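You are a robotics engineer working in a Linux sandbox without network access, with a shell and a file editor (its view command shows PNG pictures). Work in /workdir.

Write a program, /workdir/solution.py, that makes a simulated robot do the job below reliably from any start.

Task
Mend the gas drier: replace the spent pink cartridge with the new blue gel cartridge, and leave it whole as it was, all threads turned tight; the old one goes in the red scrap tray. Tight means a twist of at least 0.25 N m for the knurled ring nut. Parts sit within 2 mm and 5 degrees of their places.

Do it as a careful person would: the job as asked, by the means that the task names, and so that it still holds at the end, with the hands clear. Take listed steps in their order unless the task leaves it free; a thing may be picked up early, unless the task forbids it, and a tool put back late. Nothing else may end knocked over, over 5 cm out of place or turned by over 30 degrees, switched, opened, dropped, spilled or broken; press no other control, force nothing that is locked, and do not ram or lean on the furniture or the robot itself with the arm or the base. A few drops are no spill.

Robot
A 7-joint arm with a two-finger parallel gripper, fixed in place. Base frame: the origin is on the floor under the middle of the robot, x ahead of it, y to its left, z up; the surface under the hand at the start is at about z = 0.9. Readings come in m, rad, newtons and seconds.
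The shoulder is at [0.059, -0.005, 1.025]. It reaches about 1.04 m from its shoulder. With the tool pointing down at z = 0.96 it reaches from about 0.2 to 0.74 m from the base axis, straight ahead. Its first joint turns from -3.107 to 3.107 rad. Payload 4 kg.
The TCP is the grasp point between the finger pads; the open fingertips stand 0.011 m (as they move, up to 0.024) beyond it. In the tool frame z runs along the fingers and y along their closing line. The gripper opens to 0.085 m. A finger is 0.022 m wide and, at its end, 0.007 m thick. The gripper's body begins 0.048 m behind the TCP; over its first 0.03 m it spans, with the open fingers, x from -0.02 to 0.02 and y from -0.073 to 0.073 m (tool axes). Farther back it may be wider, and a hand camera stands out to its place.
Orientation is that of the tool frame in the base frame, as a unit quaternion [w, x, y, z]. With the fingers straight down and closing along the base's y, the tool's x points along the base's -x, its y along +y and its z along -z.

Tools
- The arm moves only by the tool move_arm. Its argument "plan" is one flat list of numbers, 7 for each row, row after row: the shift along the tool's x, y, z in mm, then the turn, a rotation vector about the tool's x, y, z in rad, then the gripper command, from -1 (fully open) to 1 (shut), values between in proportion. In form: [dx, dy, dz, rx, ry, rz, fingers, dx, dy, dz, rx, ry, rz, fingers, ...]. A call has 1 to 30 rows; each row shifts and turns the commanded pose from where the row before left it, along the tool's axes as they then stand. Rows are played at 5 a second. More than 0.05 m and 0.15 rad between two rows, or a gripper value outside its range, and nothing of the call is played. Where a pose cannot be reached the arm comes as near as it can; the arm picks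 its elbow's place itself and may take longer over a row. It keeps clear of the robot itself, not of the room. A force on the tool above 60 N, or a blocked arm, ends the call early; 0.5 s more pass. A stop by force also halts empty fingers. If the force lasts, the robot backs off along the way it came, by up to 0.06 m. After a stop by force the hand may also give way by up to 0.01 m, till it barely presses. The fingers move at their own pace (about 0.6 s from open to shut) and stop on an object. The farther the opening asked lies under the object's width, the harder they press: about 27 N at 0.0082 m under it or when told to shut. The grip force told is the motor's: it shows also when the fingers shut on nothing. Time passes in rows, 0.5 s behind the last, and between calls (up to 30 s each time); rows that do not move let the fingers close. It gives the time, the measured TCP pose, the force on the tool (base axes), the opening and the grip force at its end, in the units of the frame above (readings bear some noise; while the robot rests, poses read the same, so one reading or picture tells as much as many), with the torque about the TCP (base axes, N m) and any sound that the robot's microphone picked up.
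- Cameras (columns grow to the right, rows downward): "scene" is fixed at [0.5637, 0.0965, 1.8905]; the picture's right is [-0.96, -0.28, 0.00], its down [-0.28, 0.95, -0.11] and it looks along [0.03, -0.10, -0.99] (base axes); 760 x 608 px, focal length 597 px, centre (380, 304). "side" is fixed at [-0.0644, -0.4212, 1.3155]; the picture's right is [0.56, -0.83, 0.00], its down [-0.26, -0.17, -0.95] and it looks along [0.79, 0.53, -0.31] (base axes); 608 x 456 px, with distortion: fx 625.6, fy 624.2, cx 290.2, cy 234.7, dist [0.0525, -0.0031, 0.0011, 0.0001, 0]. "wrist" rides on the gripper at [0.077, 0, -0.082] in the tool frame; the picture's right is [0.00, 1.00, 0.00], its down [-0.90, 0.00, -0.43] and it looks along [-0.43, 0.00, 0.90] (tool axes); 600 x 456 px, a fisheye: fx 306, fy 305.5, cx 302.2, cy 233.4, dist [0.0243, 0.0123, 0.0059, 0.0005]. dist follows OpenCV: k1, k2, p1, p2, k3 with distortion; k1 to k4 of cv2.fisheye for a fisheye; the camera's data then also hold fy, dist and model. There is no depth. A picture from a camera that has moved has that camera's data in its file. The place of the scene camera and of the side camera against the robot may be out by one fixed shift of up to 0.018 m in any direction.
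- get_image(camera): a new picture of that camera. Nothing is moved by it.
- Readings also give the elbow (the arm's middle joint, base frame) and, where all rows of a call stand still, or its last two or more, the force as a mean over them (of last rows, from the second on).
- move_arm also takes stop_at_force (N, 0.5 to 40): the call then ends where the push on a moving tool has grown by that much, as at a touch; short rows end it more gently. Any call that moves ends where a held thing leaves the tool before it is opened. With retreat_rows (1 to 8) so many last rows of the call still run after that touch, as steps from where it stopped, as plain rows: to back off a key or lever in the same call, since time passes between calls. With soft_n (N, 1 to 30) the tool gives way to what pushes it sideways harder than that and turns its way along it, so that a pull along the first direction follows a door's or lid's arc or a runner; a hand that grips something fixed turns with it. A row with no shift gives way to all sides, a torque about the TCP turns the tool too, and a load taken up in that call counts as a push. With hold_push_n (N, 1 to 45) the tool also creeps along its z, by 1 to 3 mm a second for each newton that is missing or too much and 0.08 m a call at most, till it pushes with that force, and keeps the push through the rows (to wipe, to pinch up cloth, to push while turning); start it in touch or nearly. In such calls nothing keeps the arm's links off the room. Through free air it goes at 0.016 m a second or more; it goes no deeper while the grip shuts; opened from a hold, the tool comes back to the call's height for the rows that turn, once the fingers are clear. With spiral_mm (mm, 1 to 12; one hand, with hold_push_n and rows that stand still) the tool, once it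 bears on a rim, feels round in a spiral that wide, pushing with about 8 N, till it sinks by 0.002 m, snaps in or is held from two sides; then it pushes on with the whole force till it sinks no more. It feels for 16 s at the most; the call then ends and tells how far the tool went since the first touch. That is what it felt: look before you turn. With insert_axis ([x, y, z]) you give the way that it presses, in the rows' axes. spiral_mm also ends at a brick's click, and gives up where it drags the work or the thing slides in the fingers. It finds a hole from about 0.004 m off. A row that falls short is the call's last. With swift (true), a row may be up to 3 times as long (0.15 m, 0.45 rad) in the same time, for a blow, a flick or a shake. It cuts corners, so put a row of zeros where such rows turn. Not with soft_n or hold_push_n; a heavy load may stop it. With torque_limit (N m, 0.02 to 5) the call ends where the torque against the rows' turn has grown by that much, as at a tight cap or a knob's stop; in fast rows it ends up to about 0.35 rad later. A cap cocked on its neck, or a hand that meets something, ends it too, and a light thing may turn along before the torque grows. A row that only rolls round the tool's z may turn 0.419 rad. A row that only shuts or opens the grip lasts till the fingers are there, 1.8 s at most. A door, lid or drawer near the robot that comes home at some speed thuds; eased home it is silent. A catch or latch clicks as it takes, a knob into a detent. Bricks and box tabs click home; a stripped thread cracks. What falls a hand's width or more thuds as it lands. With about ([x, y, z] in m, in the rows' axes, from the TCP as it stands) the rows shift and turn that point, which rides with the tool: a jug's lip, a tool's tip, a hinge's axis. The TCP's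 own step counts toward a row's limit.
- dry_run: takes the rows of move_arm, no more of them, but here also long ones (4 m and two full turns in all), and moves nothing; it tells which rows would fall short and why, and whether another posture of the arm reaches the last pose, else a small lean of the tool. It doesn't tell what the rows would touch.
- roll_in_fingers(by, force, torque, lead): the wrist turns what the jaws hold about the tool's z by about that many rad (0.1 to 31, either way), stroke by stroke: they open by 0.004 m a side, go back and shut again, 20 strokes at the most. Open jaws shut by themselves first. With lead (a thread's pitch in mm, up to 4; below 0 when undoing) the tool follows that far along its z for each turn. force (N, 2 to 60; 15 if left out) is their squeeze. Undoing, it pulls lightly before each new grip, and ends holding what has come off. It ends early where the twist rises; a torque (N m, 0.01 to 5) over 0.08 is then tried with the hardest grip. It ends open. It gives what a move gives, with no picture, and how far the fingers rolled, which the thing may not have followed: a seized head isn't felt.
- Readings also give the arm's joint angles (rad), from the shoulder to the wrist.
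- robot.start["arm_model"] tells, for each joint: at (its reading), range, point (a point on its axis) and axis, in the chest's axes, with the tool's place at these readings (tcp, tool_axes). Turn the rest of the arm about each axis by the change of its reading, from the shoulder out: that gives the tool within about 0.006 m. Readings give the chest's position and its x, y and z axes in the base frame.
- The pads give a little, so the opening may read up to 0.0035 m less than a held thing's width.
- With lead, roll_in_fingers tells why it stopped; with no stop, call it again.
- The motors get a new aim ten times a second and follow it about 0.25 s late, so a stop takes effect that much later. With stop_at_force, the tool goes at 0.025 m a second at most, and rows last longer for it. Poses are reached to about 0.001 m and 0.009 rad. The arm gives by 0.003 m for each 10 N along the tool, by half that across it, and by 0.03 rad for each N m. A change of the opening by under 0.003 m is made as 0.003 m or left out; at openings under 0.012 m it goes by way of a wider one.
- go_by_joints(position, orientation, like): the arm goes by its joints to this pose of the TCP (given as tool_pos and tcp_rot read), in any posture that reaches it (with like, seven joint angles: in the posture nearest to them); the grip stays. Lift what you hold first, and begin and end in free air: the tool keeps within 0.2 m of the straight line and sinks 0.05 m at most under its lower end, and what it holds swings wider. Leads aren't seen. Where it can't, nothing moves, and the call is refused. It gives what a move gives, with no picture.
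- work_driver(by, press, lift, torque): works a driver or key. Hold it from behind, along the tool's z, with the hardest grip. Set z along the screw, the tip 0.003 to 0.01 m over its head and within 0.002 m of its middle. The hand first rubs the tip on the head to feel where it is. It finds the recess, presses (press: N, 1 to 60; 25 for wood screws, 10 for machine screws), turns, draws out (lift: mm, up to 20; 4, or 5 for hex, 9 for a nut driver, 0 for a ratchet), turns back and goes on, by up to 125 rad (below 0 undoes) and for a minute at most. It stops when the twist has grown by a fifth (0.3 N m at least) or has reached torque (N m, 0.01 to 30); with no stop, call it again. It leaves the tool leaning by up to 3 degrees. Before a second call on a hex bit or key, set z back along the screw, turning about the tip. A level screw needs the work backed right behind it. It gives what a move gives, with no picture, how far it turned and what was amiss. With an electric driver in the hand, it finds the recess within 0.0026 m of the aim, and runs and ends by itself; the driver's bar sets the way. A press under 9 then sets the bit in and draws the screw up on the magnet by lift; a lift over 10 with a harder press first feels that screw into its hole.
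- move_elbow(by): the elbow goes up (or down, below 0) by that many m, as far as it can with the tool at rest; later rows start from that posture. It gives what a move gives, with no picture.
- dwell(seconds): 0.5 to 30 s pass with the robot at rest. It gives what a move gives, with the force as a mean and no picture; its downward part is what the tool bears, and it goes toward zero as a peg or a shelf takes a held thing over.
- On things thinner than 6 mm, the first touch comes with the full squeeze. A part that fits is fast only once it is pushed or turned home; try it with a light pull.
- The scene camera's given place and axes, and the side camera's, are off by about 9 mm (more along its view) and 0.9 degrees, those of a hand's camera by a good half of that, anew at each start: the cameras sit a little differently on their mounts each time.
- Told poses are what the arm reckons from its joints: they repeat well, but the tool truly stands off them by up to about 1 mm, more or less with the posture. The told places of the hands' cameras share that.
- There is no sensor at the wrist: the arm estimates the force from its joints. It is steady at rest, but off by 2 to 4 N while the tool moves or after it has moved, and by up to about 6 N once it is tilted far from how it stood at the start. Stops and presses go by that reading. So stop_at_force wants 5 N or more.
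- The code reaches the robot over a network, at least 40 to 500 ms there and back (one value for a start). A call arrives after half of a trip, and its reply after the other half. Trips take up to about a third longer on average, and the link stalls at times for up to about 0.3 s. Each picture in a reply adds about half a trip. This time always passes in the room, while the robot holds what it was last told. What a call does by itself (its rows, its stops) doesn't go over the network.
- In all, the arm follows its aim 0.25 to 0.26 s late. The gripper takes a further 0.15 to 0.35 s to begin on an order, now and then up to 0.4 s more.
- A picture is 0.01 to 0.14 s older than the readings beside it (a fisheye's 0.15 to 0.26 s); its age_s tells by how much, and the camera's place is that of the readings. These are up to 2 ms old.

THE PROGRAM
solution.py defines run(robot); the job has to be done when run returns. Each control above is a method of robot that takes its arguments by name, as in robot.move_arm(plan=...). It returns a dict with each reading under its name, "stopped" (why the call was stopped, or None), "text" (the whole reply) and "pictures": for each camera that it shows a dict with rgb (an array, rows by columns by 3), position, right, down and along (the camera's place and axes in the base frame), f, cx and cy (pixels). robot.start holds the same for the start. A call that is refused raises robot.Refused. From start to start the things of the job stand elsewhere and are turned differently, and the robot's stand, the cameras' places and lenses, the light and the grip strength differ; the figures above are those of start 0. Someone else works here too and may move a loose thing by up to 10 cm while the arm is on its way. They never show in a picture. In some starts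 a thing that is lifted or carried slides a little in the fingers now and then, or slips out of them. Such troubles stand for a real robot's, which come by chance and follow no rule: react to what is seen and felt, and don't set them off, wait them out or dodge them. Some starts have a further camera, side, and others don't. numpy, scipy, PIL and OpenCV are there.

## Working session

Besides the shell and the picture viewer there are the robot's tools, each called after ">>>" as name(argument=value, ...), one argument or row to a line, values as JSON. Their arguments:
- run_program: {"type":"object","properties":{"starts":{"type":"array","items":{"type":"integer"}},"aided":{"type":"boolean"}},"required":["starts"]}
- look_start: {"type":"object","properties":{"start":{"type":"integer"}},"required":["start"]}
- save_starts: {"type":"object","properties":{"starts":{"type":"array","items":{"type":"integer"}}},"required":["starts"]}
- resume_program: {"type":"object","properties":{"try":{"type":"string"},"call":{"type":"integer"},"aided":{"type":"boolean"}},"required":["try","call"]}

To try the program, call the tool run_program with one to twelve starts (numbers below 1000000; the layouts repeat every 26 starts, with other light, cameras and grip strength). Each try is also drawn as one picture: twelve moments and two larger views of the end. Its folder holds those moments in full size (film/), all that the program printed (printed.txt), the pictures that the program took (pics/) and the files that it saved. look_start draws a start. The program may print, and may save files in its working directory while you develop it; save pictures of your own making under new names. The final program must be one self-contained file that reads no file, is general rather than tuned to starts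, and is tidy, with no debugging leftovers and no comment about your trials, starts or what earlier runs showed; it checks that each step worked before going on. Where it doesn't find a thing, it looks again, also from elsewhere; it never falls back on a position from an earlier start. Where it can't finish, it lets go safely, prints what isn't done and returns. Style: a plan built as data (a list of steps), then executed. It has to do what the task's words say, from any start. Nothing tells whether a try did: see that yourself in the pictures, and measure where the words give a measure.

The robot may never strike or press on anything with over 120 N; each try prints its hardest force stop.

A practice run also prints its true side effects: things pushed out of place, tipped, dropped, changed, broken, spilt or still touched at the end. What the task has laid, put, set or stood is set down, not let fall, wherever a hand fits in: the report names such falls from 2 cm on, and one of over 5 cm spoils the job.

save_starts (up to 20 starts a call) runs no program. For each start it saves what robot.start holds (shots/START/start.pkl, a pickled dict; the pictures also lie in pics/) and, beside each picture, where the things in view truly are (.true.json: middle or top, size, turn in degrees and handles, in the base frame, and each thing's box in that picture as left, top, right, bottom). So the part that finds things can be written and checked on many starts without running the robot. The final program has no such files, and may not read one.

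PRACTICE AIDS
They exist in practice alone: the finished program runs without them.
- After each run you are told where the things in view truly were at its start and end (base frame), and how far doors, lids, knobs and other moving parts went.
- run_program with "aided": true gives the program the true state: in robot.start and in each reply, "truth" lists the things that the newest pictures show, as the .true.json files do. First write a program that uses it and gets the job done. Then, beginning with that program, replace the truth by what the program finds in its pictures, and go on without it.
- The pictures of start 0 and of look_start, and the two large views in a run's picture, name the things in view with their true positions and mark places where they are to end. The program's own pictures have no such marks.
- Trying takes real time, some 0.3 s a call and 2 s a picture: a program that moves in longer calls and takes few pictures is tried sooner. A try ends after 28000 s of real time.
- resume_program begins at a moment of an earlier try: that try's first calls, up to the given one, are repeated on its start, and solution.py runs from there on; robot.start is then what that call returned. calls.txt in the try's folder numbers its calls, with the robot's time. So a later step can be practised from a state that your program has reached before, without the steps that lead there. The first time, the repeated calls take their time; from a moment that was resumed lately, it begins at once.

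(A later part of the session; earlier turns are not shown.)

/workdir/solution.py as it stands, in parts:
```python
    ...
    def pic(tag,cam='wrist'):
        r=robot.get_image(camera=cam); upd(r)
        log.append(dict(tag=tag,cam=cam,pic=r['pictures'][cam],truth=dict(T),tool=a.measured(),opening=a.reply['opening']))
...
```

```bash
cd /workdir; ls; cat motion.py; echo ------; cat solution.py; echo -----; cat m.py
```

```text
__pycache__
kin.py
lib.py
m.py
motion.py
pics
runs
shots
solution.py
start0
t1.py
t2.py
v
import numpy as np, pickle
from scipy.spatial.transform import Rotation
np.set_printoptions(precision=4,suppress=True,linewidth=170)
UP=np.array([0,0,1.0])
def wrap(a): return (a+np.pi)%(2*np.pi)-np.pi
def attitude(heading, lean):
    return Rotation.from_euler('ZYX',[heading,-lean,np.pi]).as_matrix()
def at(xy,z): return np.array([xy[0],xy[1],z],float)
class Arm:
    def __init__(self,robot):
        self.robot,self.reply=robot,robot.start
        self.shoulder=np.array([0.06,0,1.025]); self.upper,self.fore,self.hand=0.4208,0.3143,0.3095
        self.fingers=-1.0
        self.heading=self.bearing(self.reply['tool_pos'])+self.reply['joint angles'][6]
        self.adopt()
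    def bearing(self,p): return np.arctan2(p[1]-self.shoulder[1],p[0]-self.shoulder[0])
    def measured(self):
        w,x,y,z=self.reply['tcp_rot']
        return np.array(self.reply['tool_pos']),Rotation.from_quat([x,y,z,w]).as_matrix()
    def adopt(self,share=1.0):
        p,R=self.measured()
        if share<1:
            p=self.pos+share*(p-self.pos)
            R=Rotation.from_rotvec(share*Rotation.from_matrix(R@self.rot.T).as_rotvec()).as_matrix()@self.rot
        self.pos,self.rot=p,R
        self.heading+=wrap(np.arctan2(R[0,1],-R[1,1])-self.heading); self.lean=np.arctan2(R[2,0],-R[2,2])
    def ease(self,p,heading,lean):
        R=attitude(heading,lean); d=p-self.hand*R[:,2]-self.shoulder; D=np.linalg.norm(d); a,b=self.upper,self.fore
        if not a-b<D<a+b: return -1.0-abs(D-a)
        elbow=np.pi-np.arccos((a*a+b*b-D*D)/(2*a*b))
        rise=np.arcsin(d[2]/D)-np.arccos((D*D+b*b-a*a)/(2*D*b))
        f=np.r_[np.cos(rise)*d[:2]/np.linalg.norm(d[:2]),np.sin(rise)]
        bend=np.arccos(f@R[:,2]); hinge=np.cross(f,R[:,2])
        roll=np.arctan2(hinge@R[:,0],-hinge@R[:,1])
        return min(2.53-elbow,elbow-0.3,2.04-bend,bend-0.25,3.05-abs(roll))
    def play(self,poses,**kw):
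        rows=[];p,R=self.pos,self.rot
        for P,Q in poses:
            rows.append([*(R.T@(P-p)*1000),*Rotation.from_matrix(R.T@Q).as_rotvec(),self.fingers]);p,R=P,Q
        for i in range(0,len(rows),30):
            self.reply=self.robot.move_arm(plan=[float(x) for r in rows[i:i+30] for x in r],**kw)
            if self.reply['stopped']: break
        self.pos,self.rot=p,R
    def go(self,p,heading=None,lean=None,step=0.035,turn=0.13,**kw):
        heading=self.heading if heading is None else heading; lean=self.lean if lean is None else lean
        pol=lambda p,h,l: np.array([self.bearing(p),np.linalg.norm((p-self.shoulder)[:2]),p[2],h,l])
        a,b=pol(self.pos,self.heading,self.lean),pol(p,heading,lean); d=b-a
        n=int(np.ceil(max(np.linalg.norm([d[0]*max(a[1],b[1]),d[1],d[2]])/step,np.hypot(d[3],d[4])/turn,0.5)))
        w=np.r_[0.5,np.ones(n-1),0.4,0.1]; poses=[]
        for f in np.cumsum(w)/w.sum():
            az,r,z,h,l=a+f*d
            poses.append((at(self.shoulder[:2]+r*np.array([np.cos(az),np.sin(az)]),z),attitude(h,l)))
        self.play(poses+poses[-1:],**kw); self.heading,self.lean=heading,lean
        e=self.measured()[0]-self.pos
        bad=self.reply['stopped'] or 'out of reach' in self.reply['text']
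        print(f"  go t={self.reply['t']} {p} h={np.degrees(heading):.0f} l={np.degrees(lean):.0f} e={np.round(e*1e3,1)} ease={self.ease(p,heading,lean):.2f} J={self.reply['joint angles']} o={self.reply['opening']}",[x for x in self.reply['text'].split('\n') if 'reach' in x or 'stopped' in x or 'sound' in x or 'heard' in x] or '')
        self.adopt(1.0 if bad or np.linalg.norm(e)>0.002 else 0.5); 
        if not bad: self.heading,self.lean=heading,lean
        return not bad
    def jaws(self,width):
        self.fingers=1-2*width/0.085
        self.reply=self.robot.move_arm(plan=[0,0,0,0,0,0,self.fingers]); return self.reply['opening']
    def best_heading(self,pts,lean):
        az=self.bearing(pts[0])
        rel=max(np.radians(np.arange(0,-70,-5)),key=lambda r:min(0.35,*(self.ease(p,az+r,lean) for p in pts))+0.01*r)
        return az+rel
------
import sys; sys.path.insert(0,'/workdir')
from motion import *
def run(robot):
    a=Arm(robot); log=[]; T={}
    def upd(r):
        T.update({t['name']:t for t in r.get('truth',[])})
    def pic(tag,cam='wrist'):
        r=robot.get_image(camera=cam); upd(r)
        log.append(dict(tag=tag,cam=cam,pic=r['pictures'][cam],truth=dict(T),tool=a.measured(),opening=a.reply['opening']))
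    C=lambda n:np.array(T[n]['centre'])
    upd(robot.start)
    L=np.radians(25); rad=np.radians
    c=C('knurled ring nut'); az=a.bearing(c)
    a.go(at(a.shoulder[:2]+0.45*np.array([np.cos(az),np.sin(az)]),1.25),az-0.3,L)
    pic('survey');pic('survey','scene')
    d=np.linalg.norm((c-a.shoulder)[:2])
    for rel,lean,z,r in ((60,25,1.10,0),(0,25,1.15,0),(-70,25,1.075,0),(-60,52,1.08,0),(-30,25,1.06,0)):
        c=C('knurled ring nut')
        a.go(at(c,z),az+rad(rel),rad(lean)); pic('calib')
    B='blue gel cartridge'
    for k in range(2):
        a.go(at(a.pos,1.09))
        for z in (1.09,1.04,1.015):
            b=C(B); h=a.best_heading([at(b,0.97),at(b,1.09)],L)
            a.go(at(b,z),h,L); pic('blue'); print('BLUE',b,C(B),T[B]['tilt'])
        b=C(B)
        if T[B]['tilt']>10: break
        a.go(at(b,0.969),step=0.01); print('grip',a.jaws(0),a.reply['grip_force'])
        def rel(tag):
            upd(a.reply);p,R=a.measured();print('HELD',tag,np.round((C(B)-p)*1e3),T[B]['tilt'],a.reply['opening'])
        rel('grip'); a.go(at(b,1.0)); rel('lift'); a.go(at(b,1.125));rel('lift'); pic('held')
        c=C('knurled ring nut')
        a.go(at(c,1.125),a.best_heading([at(c,1.125)],L));rel('carry'); pic('held')
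        a.go(at(b,1.125),h);rel('carry')
        a.go(at(b,0.99));rel('lower'); pic('held')
        a.go(at(b,0.96),step=0.003,stop_at_force=6); rel('set'); a.jaws(0.085); a.adopt()
    a.go(at(a.pos,1.09)); pic('end')
    pickle.dump(log,open('log.pkl','wb'))
-----
import sys,cv2,glob,numpy as np
# m.py run pattern cols scale [x0 y0 x1 y1]
fs=[]
for p in sys.argv[2].split(','): fs+=sorted(glob.glob(glob.glob(f'runs/{sys.argv[1]}*')[0]+f'/pics/*{p}*.png'))
n=int(sys.argv[3]);s=float(sys.argv[4]);ims=[]
for f in fs:
    im=cv2.imread(f)
    if len(sys.argv)>5: x0,y0,x1,y1=map(int,sys.argv[5:9]);im=im[y0:y1,x0:x1]
    im=cv2.resize(im,None,fx=s,fy=s,interpolation=cv2.INTER_CUBIC if s>1 else cv2.INTER_AREA);cv2.putText(im,f.split('/')[-1][:-4],(3,15),0,0.5,(0,255,255),1);ims.append(im)
H=max(i.shape[0] for i in ims);W=max(i.shape[1] for i in ims)
ims=[np.pad(i,((0,H-i.shape[0]),(0,W-i.shape[1]),(0,0))) for i in ims]
while len(ims)%n: ims.append(ims[0]*0)
cv2.imwrite('v/m.png',np.vstack([np.hstack(ims[i:i+n]) for i in range(0,len(ims),n)]))
```

```bash
cd /workdir; ls runs; ls v | head -50; cat shots/0/pics/*scene.true.json | head -150; cat shots/0/pics/000_wrist.json
```

```text
003_start0
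004_start0
005_start0
006_start0
007_start0
008_start0
009_start0
010_start0
011_start1
011_start15
011_start16
011_start18
011_start19
011_start2
011_start21
011_start24
011_start3
011_start4
011_start5
011_start7
a.png
b.png
c.png
m.png
{"time_s": 0.0, "things": [{"name": "gas drier base", "centre": [0.588, 0.004, 0.926], "size": [0.224, 0.12, 0.052], "yaw": -90.0, "tilt": 0, "foot_top_z": [0.9, 0.952], "box": [343, 245, 444, 378]}, {"name": "blue gel cartridge", "centre": [0.553, -0.29, 0.942], "size": [0.03, 0.03, 0.085], "yaw": -1.0, "tilt": 0, "foot_top_z": [0.9, 0.985], "box": [453, 126, 478, 162]}, {"name": "dust cap", "centre": [0.588, -0.016, 1.02], "size": [0.035, 0.035, 0.018], "yaw": -90.0, "tilt": 0, "foot_top_z": [1.011, 1.029], "box": [387, 278, 411, 303]}, {"name": "guard bell", "centre": [0.588, -0.016, 0.993], "size": [0.048, 0.048, 0.09], "yaw": -90.0, "tilt": 0, "foot_top_z": [0.948, 1.038], "box": [384, 275, 413, 310]}, {"name": "knurled ring nut", "centre": [0.588, -0.016, 0.948], "size": [0.058, 0.058, 0.024], "yaw": -90.0, "tilt": 0, "foot_top_z": [0.936, 0.96], "box": [379, 277, 417, 316]}, {"name": "spent pink cartridge", "centre": [0.588, -0.016, 0.978], "size": [0.03, 0.03, 0.085], "yaw": -90.0, "tilt": 0, "foot_top_z": [0.936, 1.021]}, {"name": "scrap", "top": [0.658, 0.242, 0.904], "size": [0.154, 0.114], "yaw": -108.0}]}{"position": [0.2993, -0.2015, 1.245], "right": [-0.0011, 1.0, 0.0015], "down": [0.9025, 0.0004, 0.4307], "along": [0.4307, 0.0018, -0.9025], "f": 306.0, "cx": 302.2, "cy": 233.4, "fy": 305.5, "dist": [0.0243, 0.0123, 0.0059, 0.0005], "model": "fisheye", "age_s": 0.163}
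```

```bash
cd /workdir; python3 - <<'E'
import pickle,cv2,numpy as np
for s in (1,2):
    L=pickle.load(open(f'runs/011_start{s}/log.pkl','rb'))
    print([(l['tag'],l['cam']) for l in L])
ims=[]
for s in (1,2,3,4,5,7):
    L=pickle.load(open(f'runs/011_start{s}/log.pkl','rb'))
    ims.append(L[0]['pic']['rgb'])
cv2.imwrite('v/a.png',np.vstack([np.hstack(ims[:3]),np.hstack(ims[3:])])[:,:,::-1])
ims=[]
for s in (1,2,3,4,5,7):
    L=pickle.load(open(f'runs/011_start{s}/log.pkl','rb'))
    ims.append(cv2.resize(L[1]['pic']['rgb'],(640,512)))
cv2.imwrite('v/b.png',np.vstack([np.hstack(ims[:3]),np.hstack(ims[3:])])[:,:,::-1])
L=pickle.load(open(f'runs/011_start1/log.pkl','rb'))
ims=[l['pic']['rgb'] for l in L[2:14] if l['cam']=='wrist']
cv2.imwrite('v/c.png',np.vstack([np.hstack(ims[i:i+3]) for i in (0,3,6)])[:,:,::-1])
E
```

```text
[('survey', 'wrist'), ('survey', 'scene'), ('calib', 'wrist'), ('calib', 'wrist'), ('calib', 'wrist'), ('calib', 'wrist'), ('calib', 'wrist'), ('blue', 'wrist'), ('blue', 'wrist'), ('blue', 'wrist'), ('held', 'wrist'), ('held', 'wrist'), ('held', 'wrist'), ('blue', 'wrist'), ('blue', 'wrist'), ('blue', 'wrist'), ('held', 'wrist'), ('held', 'wrist'), ('held', 'wrist'), ('end', 'wrist')]
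[('survey', 'wrist'), ('survey', 'scene'), ('calib', 'wrist'), ('calib', 'wrist'), ('calib', 'wrist'), ('calib', 'wrist'), ('calib', 'wrist'), ('blue', 'wrist'), ('blue', 'wrist'), ('blue', 'wrist'), ('held', 'wrist'), ('held', 'wrist'), ('held', 'wrist'), ('blue', 'wrist'), ('blue', 'wrist'), ('blue', 'wrist'), ('held', 'wrist'), ('held', 'wrist'), ('held', 'wrist'), ('end', 'wrist')]
```

View /workdir/v/a.png

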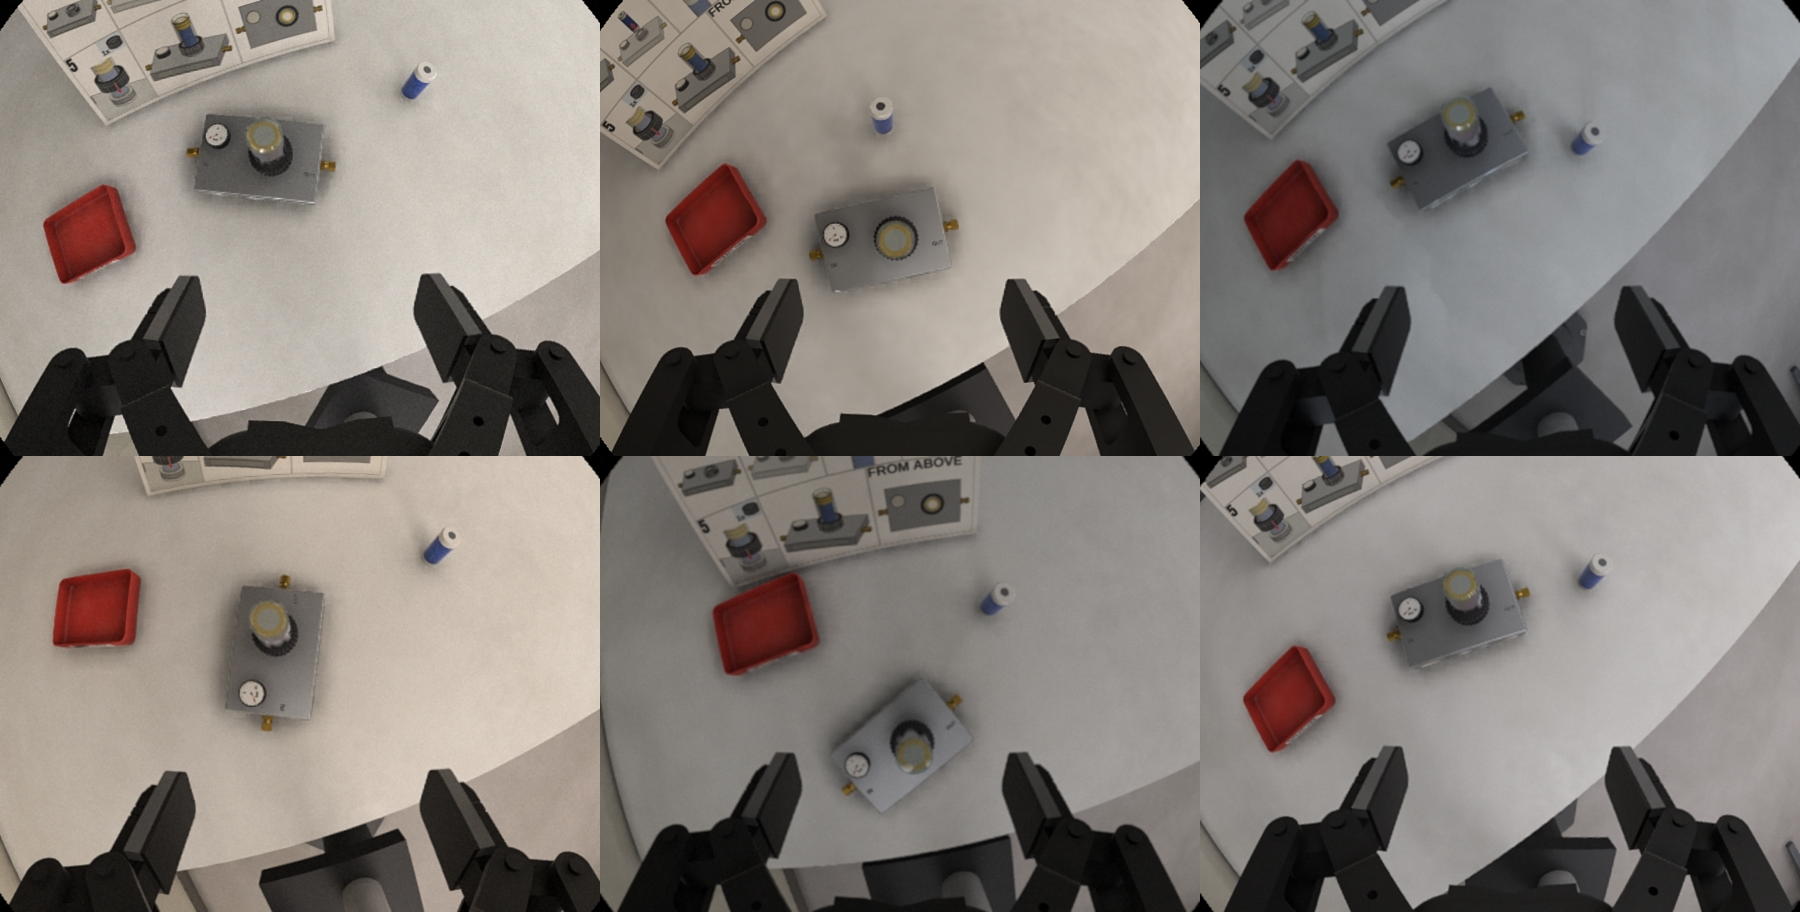

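View /workdir/v/b.png

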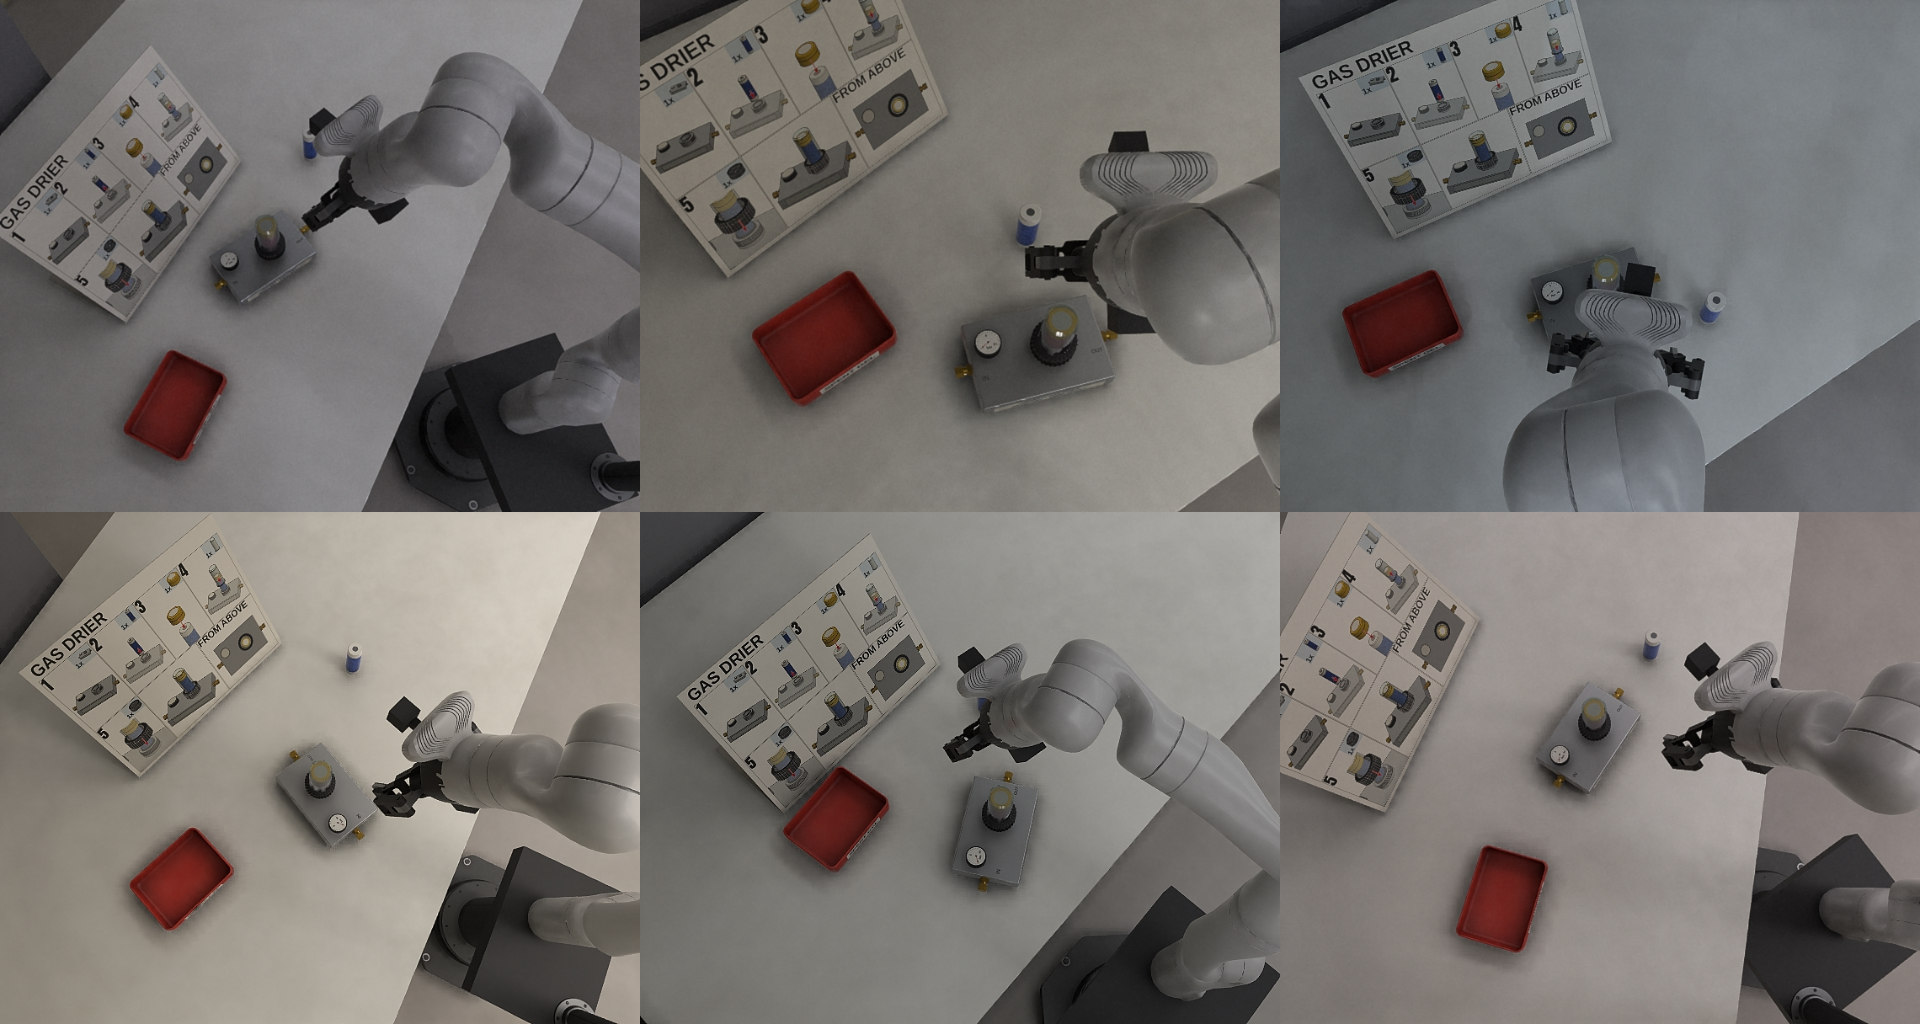

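View /workdir/v/c.png

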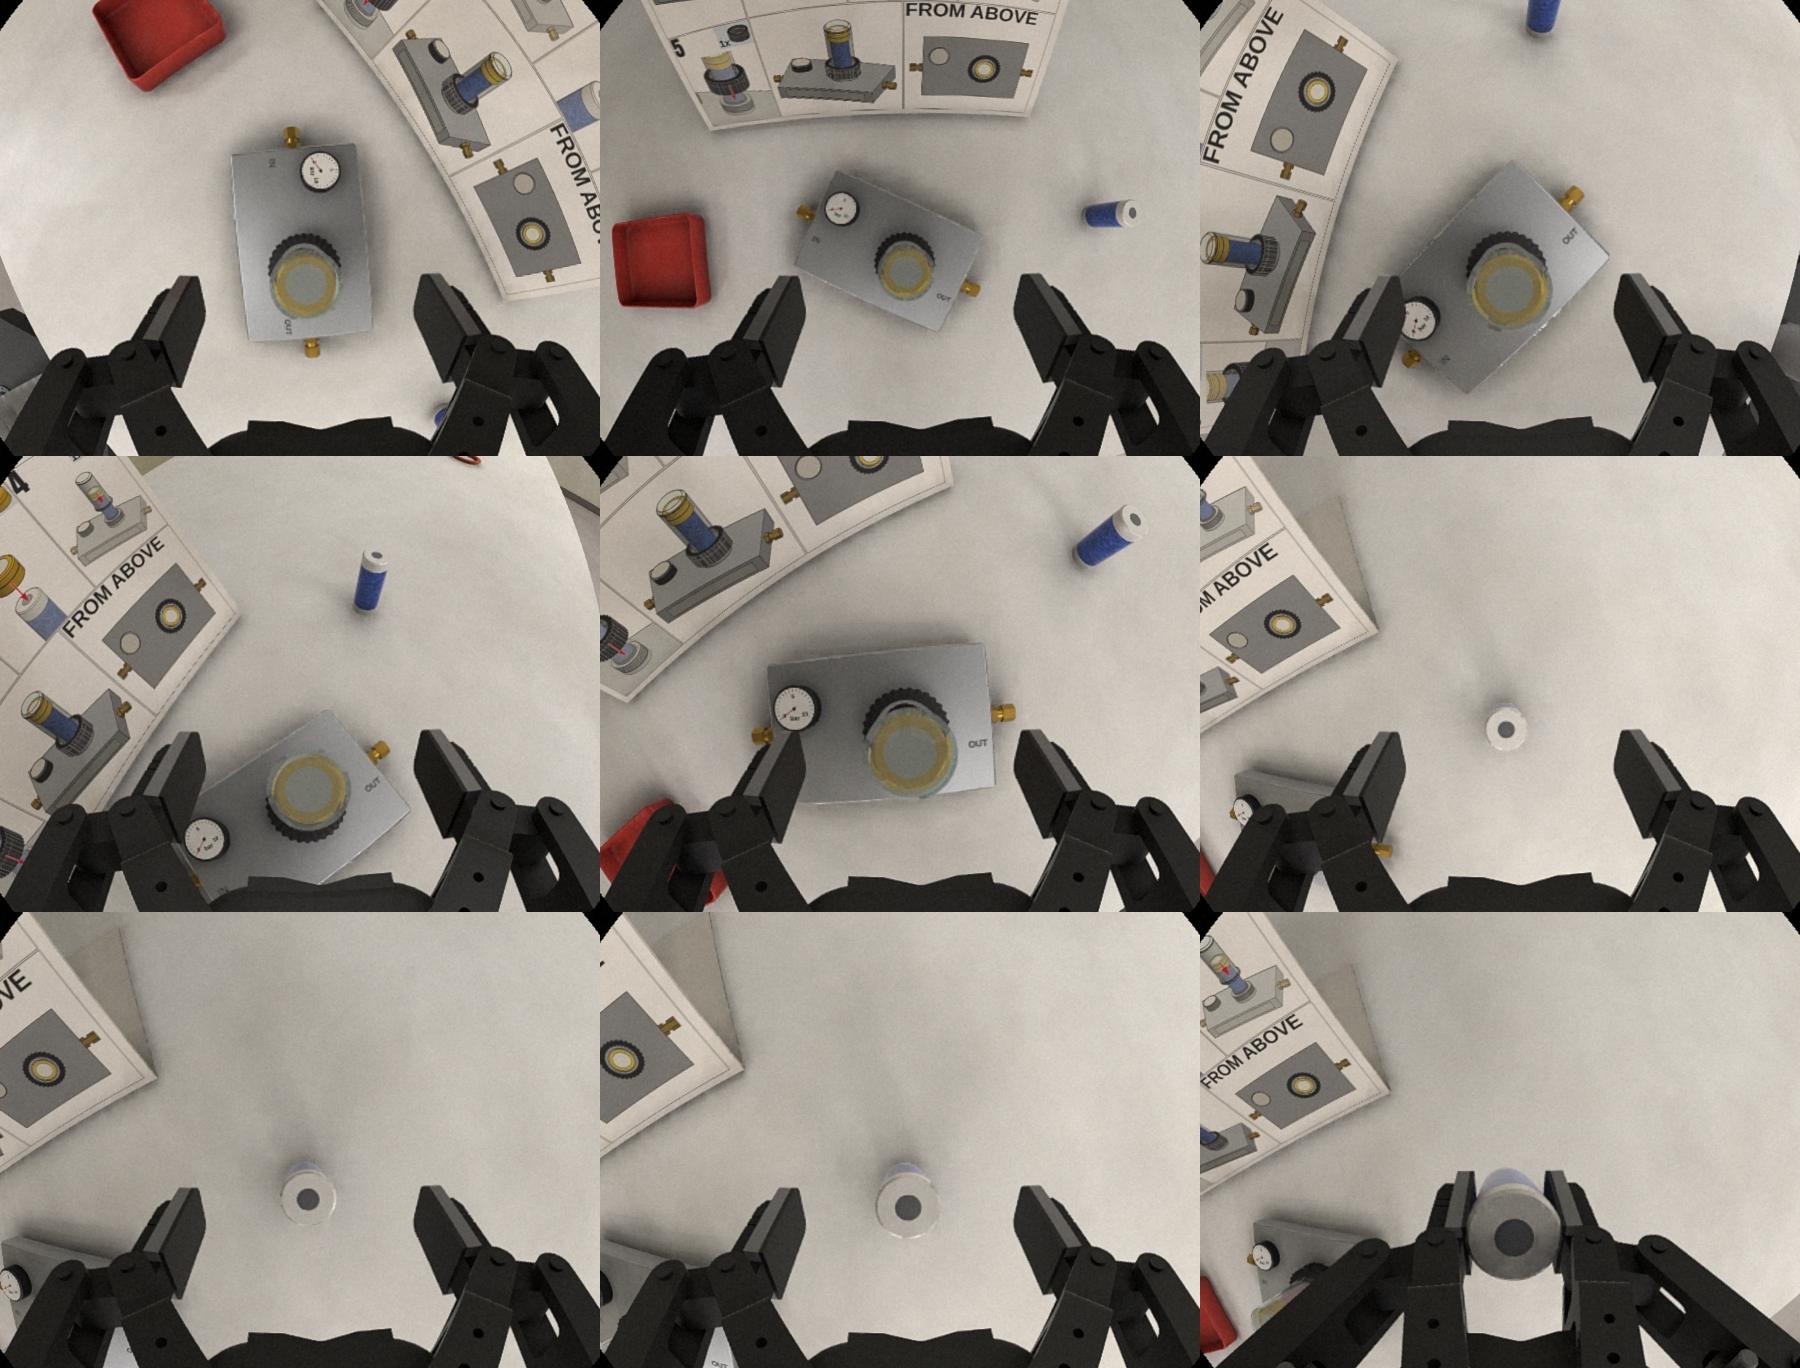

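```bash
cd /workdir; cat > vis.py <<'E'
import numpy as np, cv2
from scipy.spatial.transform import Rotation
from scipy.optimize import least_squares
np.set_printoptions(precision=4,suppress=True,linewidth=170)
def at(xy,z): return np.array([xy[0],xy[1],z],float)
class View:
    def __init__(self,pic,mount=np.zeros(6)):
        self.pic=pic
        self.rgb=np.asarray(pic['rgb'],np.float32)
        told=np.array([pic['right'],pic['down'],pic['along']],float).T
        self.pos=np.array(pic['position'])+told@mount[:3]
        self.rot=told@Rotation.from_rotvec(mount[3:]).as_matrix()
        self.K=np.array([[pic['f'],0,pic['cx']],[0,pic.get('fy',pic['f']),pic['cy']],[0,0,1.0]])
        self.dist=np.array(pic.get('dist',[0]*5),float)
        self.fisheye=pic.get('model')=='fisheye'
    def pixels(self,pts):
        c=(pts-self.pos)@self.rot
        z=np.maximum(c[...,2],1e-6); x,y=c[...,0]/z,c[...,1]/z; r=np.hypot(x,y)+1e-12
        k=self.dist
        if self.fisheye:
            t=np.arctan(r); s=t*(1+t**2*(k[0]+t**2*(k[1]+t**2*(k[2]+t**2*k[3]))))/r
            x,y=x*s,y*s
        else:
            s=1+r**2*(k[0]+r**2*(k[1]+r**2*k[4]))
            x,y=x*s+2*k[2]*x*y+k[3]*(r*r+2*x*x),y*s+k[2]*(r*r+2*y*y)+2*k[3]*x*y
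        return np.stack([self.K[0,0]*x+self.K[0,2],self.K[1,1]*y+self.K[1,2]],-1)
    def sample(self,pts,img=None):
        uv=np.clip(self.pixels(pts),-10,5000).astype(np.float32)
        return cv2.remap(self.rgb if img is None else img,uv[...,0],uv[...,1],cv2.INTER_LINEAR)
    def patch(self,c,half,res,img=None):
        g=np.arange(-round(half/res),round(half/res)+1)*res
        pts=np.stack(np.broadcast_arrays(c[0]+g[:,None],c[1]+g[None,:],c[2]),-1)
        return self.sample(pts,img),pts
E
python3 - <<'E'
import pickle,cv2,numpy as np,json
from vis import *
for s in range(26):
    S=pickle.load(open(f'shots/{s}/start.pkl','rb'))
    T={t['name']:t for f in ('scene','wrist','side') if f in S['pictures'] for t in json.load(open(f'shots/{s}/pics/000_{f}.true.json'))['things']}
    p=S['tool_pos'];n=T.get('knurled ring nut',T.get('gas drier base'))
    b=lambda p:np.degrees(np.arctan2(p[1],p[0]-0.06))
    print(s,p,S['chest position'],'az tool %.0f'%b(p), 'nut %.0f'%b(n['centre']) if n else None, list(S['pictures']),S['pictures']['wrist']['f'],S['pictures']['wrist']['rgb'].shape)
print({k:v for k,v in S.items() if k not in('pictures','text')})
E
```

```text
0 [0.3758, -0.2009, 1.1632] [0.0, -0.0, 1.0248] az tool -32 nut -2 ['scene', 'wrist', 'side'] 306.0 (456, 600, 3)
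1 [0.0201, -0.3751, 1.1636] [-0.0, -0.0001, 1.0249] az tool -96 nut -47 ['scene', 'wrist', 'side'] 306.0 (456, 600, 3)
2 [0.376, 0.007, 1.1631] [0.0001, 0.0001, 1.0248] az tool 1 nut -12 ['scene', 'wrist', 'side'] 306.0 (456, 600, 3)
3 [0.3749, -0.2666, 1.1642] [-0.0, -0.0001, 1.0247] az tool -40 nut -25 ['scene', 'wrist', 'side'] 306.0 (456, 600, 3)
4 [0.3744, 0.0413, 1.2158] [0.0002, 0.0, 1.0248] az tool 7 nut -1 ['scene', 'wrist', 'side'] 306.0 (456, 600, 3)
5 [0.3764, 0.0038, 1.189] [-0.0, 0.0, 1.0248] az tool 1 nut 6 ['scene', 'wrist', 'side'] 306.0 (456, 600, 3)
6 [0.3508, 0.1355, 1.2672] [0.0001, -0.0, 1.0246] az tool 25 nut -16 ['scene', 'wrist', 'side'] 306.0 (456, 600, 3)
7 [0.27, 0.2614, 1.2614] [0.0001, -0.0001, 1.0247] az tool 51 nut 22 ['scene', 'wrist', 'side'] 306.0 (456, 600, 3)
8 [0.3713, -0.0605, 1.1636] [0.0001, 0.0001, 1.0248] az tool -11 nut -19 ['scene', 'wrist', 'side'] 306.0 (456, 600, 3)
9 [0.3765, -0.264, 1.187] [0.0, 0.0, 1.0247] az tool -40 nut -15 ['scene', 'wrist', 'side'] 306.0 (456, 600, 3)
10 [0.3587, -0.1137, 1.1633] [0.0, 0.0002, 1.0249] az tool -21 nut -23 ['scene', 'wrist', 'side'] 306.0 (456, 600, 3)
11 [0.3298, -0.1814, 1.2002] [-0.0001, -0.0001, 1.0248] az tool -34 nut -28 ['scene', 'wrist', 'side'] 306.0 (456, 600, 3)
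12 [0.2327, -0.2959, 1.1636] [0.0, -0.0002, 1.0247] az tool -60 nut -42 ['scene', 'wrist', 'side'] 306.0 (456, 600, 3)
13 [0.3765, -0.0002, 1.1633] [0.0001, -0.0002, 1.0248] az tool -0 nut -18 ['scene', 'wrist', 'side'] 306.0 (456, 600, 3)
14 [0.3641, 0.0978, 1.1635] [0.0001, 0.0001, 1.0248] az tool 18 nut -13 ['scene', 'wrist', 'side'] 306.0 (456, 600, 3)
15 [0.3403, -0.1604, 1.2395] [0.0001, -0.0002, 1.0249] az tool -30 nut -56 ['scene', 'wrist', 'side'] 306.0 (456, 600, 3)
16 [0.3634, 0.0998, 1.1881] [-0.0, -0.0, 1.0248] az tool 18 nut -16 ['scene', 'wrist', 'side'] 306.0 (456, 600, 3)
17 [0.373, -0.0512, 1.1632] [-0.0001, -0.0, 1.0248] az tool -9 nut -14 ['scene', 'wrist', 'side'] 306.0 (456, 600, 3)
18 [0.3631, -0.2822, 1.1986] [0.0001, 0.0001, 1.0248] az tool -43 nut 3 ['scene', 'wrist', 'side'] 306.0 (456, 600, 3)
19 [0.3698, 0.0687, 1.163] [-0.0001, -0.0, 1.0249] az tool 13 nut 33 ['scene', 'wrist', 'side'] 306.0 (456, 600, 3)
20 [0.2119, -0.3108, 1.1637] [-0.0, 0.0003, 1.0248] az tool -64 nut -21 ['scene', 'wrist', 'side'] 306.0 (456, 600, 3)
21 [0.369, -0.0749, 1.1636] [-0.0, 0.0, 1.0248] az tool -14 nut -9 ['scene', 'wrist', 'side'] 306.0 (456, 600, 3)
22 [0.3751, -0.0217, 1.1899] [-0.0001, -0.0, 1.0247] az tool -4 nut -8 ['scene', 'wrist', 'side'] 306.0 (456, 600, 3)
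23 [0.3725, 0.0504, 1.1635] [0.0001, 0.0, 1.025] az tool 9 nut -4 ['scene', 'wrist', 'side'] 306.0 (456, 600, 3)
24 [0.3744, 0.0366, 1.1634] [-0.0001, -0.0001, 1.0248] az tool 7 nut -12 ['scene', 'wrist', 'side'] 306.0 (456, 600, 3)
25 [0.3594, 0.2726, 1.2158] [-0.0, -0.0001, 1.0249] az tool 42 nut -11 ['scene', 'wrist', 'side'] 306.0 (456, 600, 3)
{'stopped': None, 't': 0.0, 'tool_pos': [0.3594, 0.2726, 1.2158], 'tcp_rot': [0.001, 0.0, 1.0, 0.0], 'wrist_force': [0.0, 0.0, 0.0], 'wrist_torque': [0.0, 0.0, 0.0], 'opening': 0.0851, 'grip_force': 0.1, 'joint angles': [0.738, 0.251, 0.002, 1.021, 0.0, 1.869, 2.407], 'elbow': [0.141, 0.0661, 1.4319], 'chest position': [-0.0, -0.0001, 1.0249], 'chest axes': [[1.0, -0.0002, 0.0], [0.0002, 1.0, 0.0], [0.0, 0.0, 1.0]], 'arm_model': {'at': [0.7381, 0.25045, 0.00227, 1.02032, 0.0007, 1.86995, 2.40611], 'range': [[-3.05433, 3.05433], [-2.19911, 2.19911], [-3.05433, 3.05433], [0.03491, 2.53073], [-3.05433, 3.05433], [-2.04204, 2.04204], [-3.05433, 3.05433]], 'point': [[0.06, 0.0, -0.1284], [0.0636, -0.004, 0.0], [0.1065, 0.0264, 0.2038], [0.1408, 0.0662, 0.4076], [0.2841, 0.2046, 0.4692], [0.3589, 0.2727, 0.5005], [0.3591, 0.2728, 0.3331]], 'axis': [[0.0, 0.0, 1.0], [-0.6729, 0.7397, 0.0], [-0.1833, -0.1668, -0.9688], [-0.6713, 0.7412, -0.0006], [-0.708, -0.6414, -0.2956], [-0.6711, 0.7413, -0.0012], [-0.0015, 0.0003, 1.0]], 'slides': [False, False, False, False, False, False, False], 'tcp': [0.3593, 0.2727, 0.191], 'tool_axes': [[-1.0, -0.0002, -0.0015], [-0.0002, 1.0, -0.0003], [0.0015, -0.0003, -1.0]]}}
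```

```bash
cd /workdir; cat > data.py <<'E'
import pickle,numpy as np
STARTS=(1,2,3,4,5,7,15,16,18,19,21,24)
LOG={s:pickle.load(open(f'/workdir/runs/011_start{s}/log.pkl','rb')) for s in STARTS}
def C(l,n): 
    t=l['truth'][n]; return np.array(t.get('centre',t.get('top')))
E
python3 - <<'E'
from vis import *
from data import *
rows=[]
for s in STARTS:
    L=LOG[s]; r=[]
    for l in L[:7]:
        if l['cam']!='wrist': continue
        v=View(l['pic']); c=C(l,'knurled ring nut')
        p,_=v.patch(at(c,1.029),0.032,0.0004); r.append(p)
    rows.append(np.hstack(r))
im=np.hstack([np.vstack(rows[:6]),np.vstack(rows[6:])])
cv2.imwrite('v/a.png',im[:,:,::-1])
E
```

```text
[ WARN:0@0.374] global loadsave.cpp:1063 imwrite_ Unsupported depth image for selected encoder is fallbacked to CV_8U.
```

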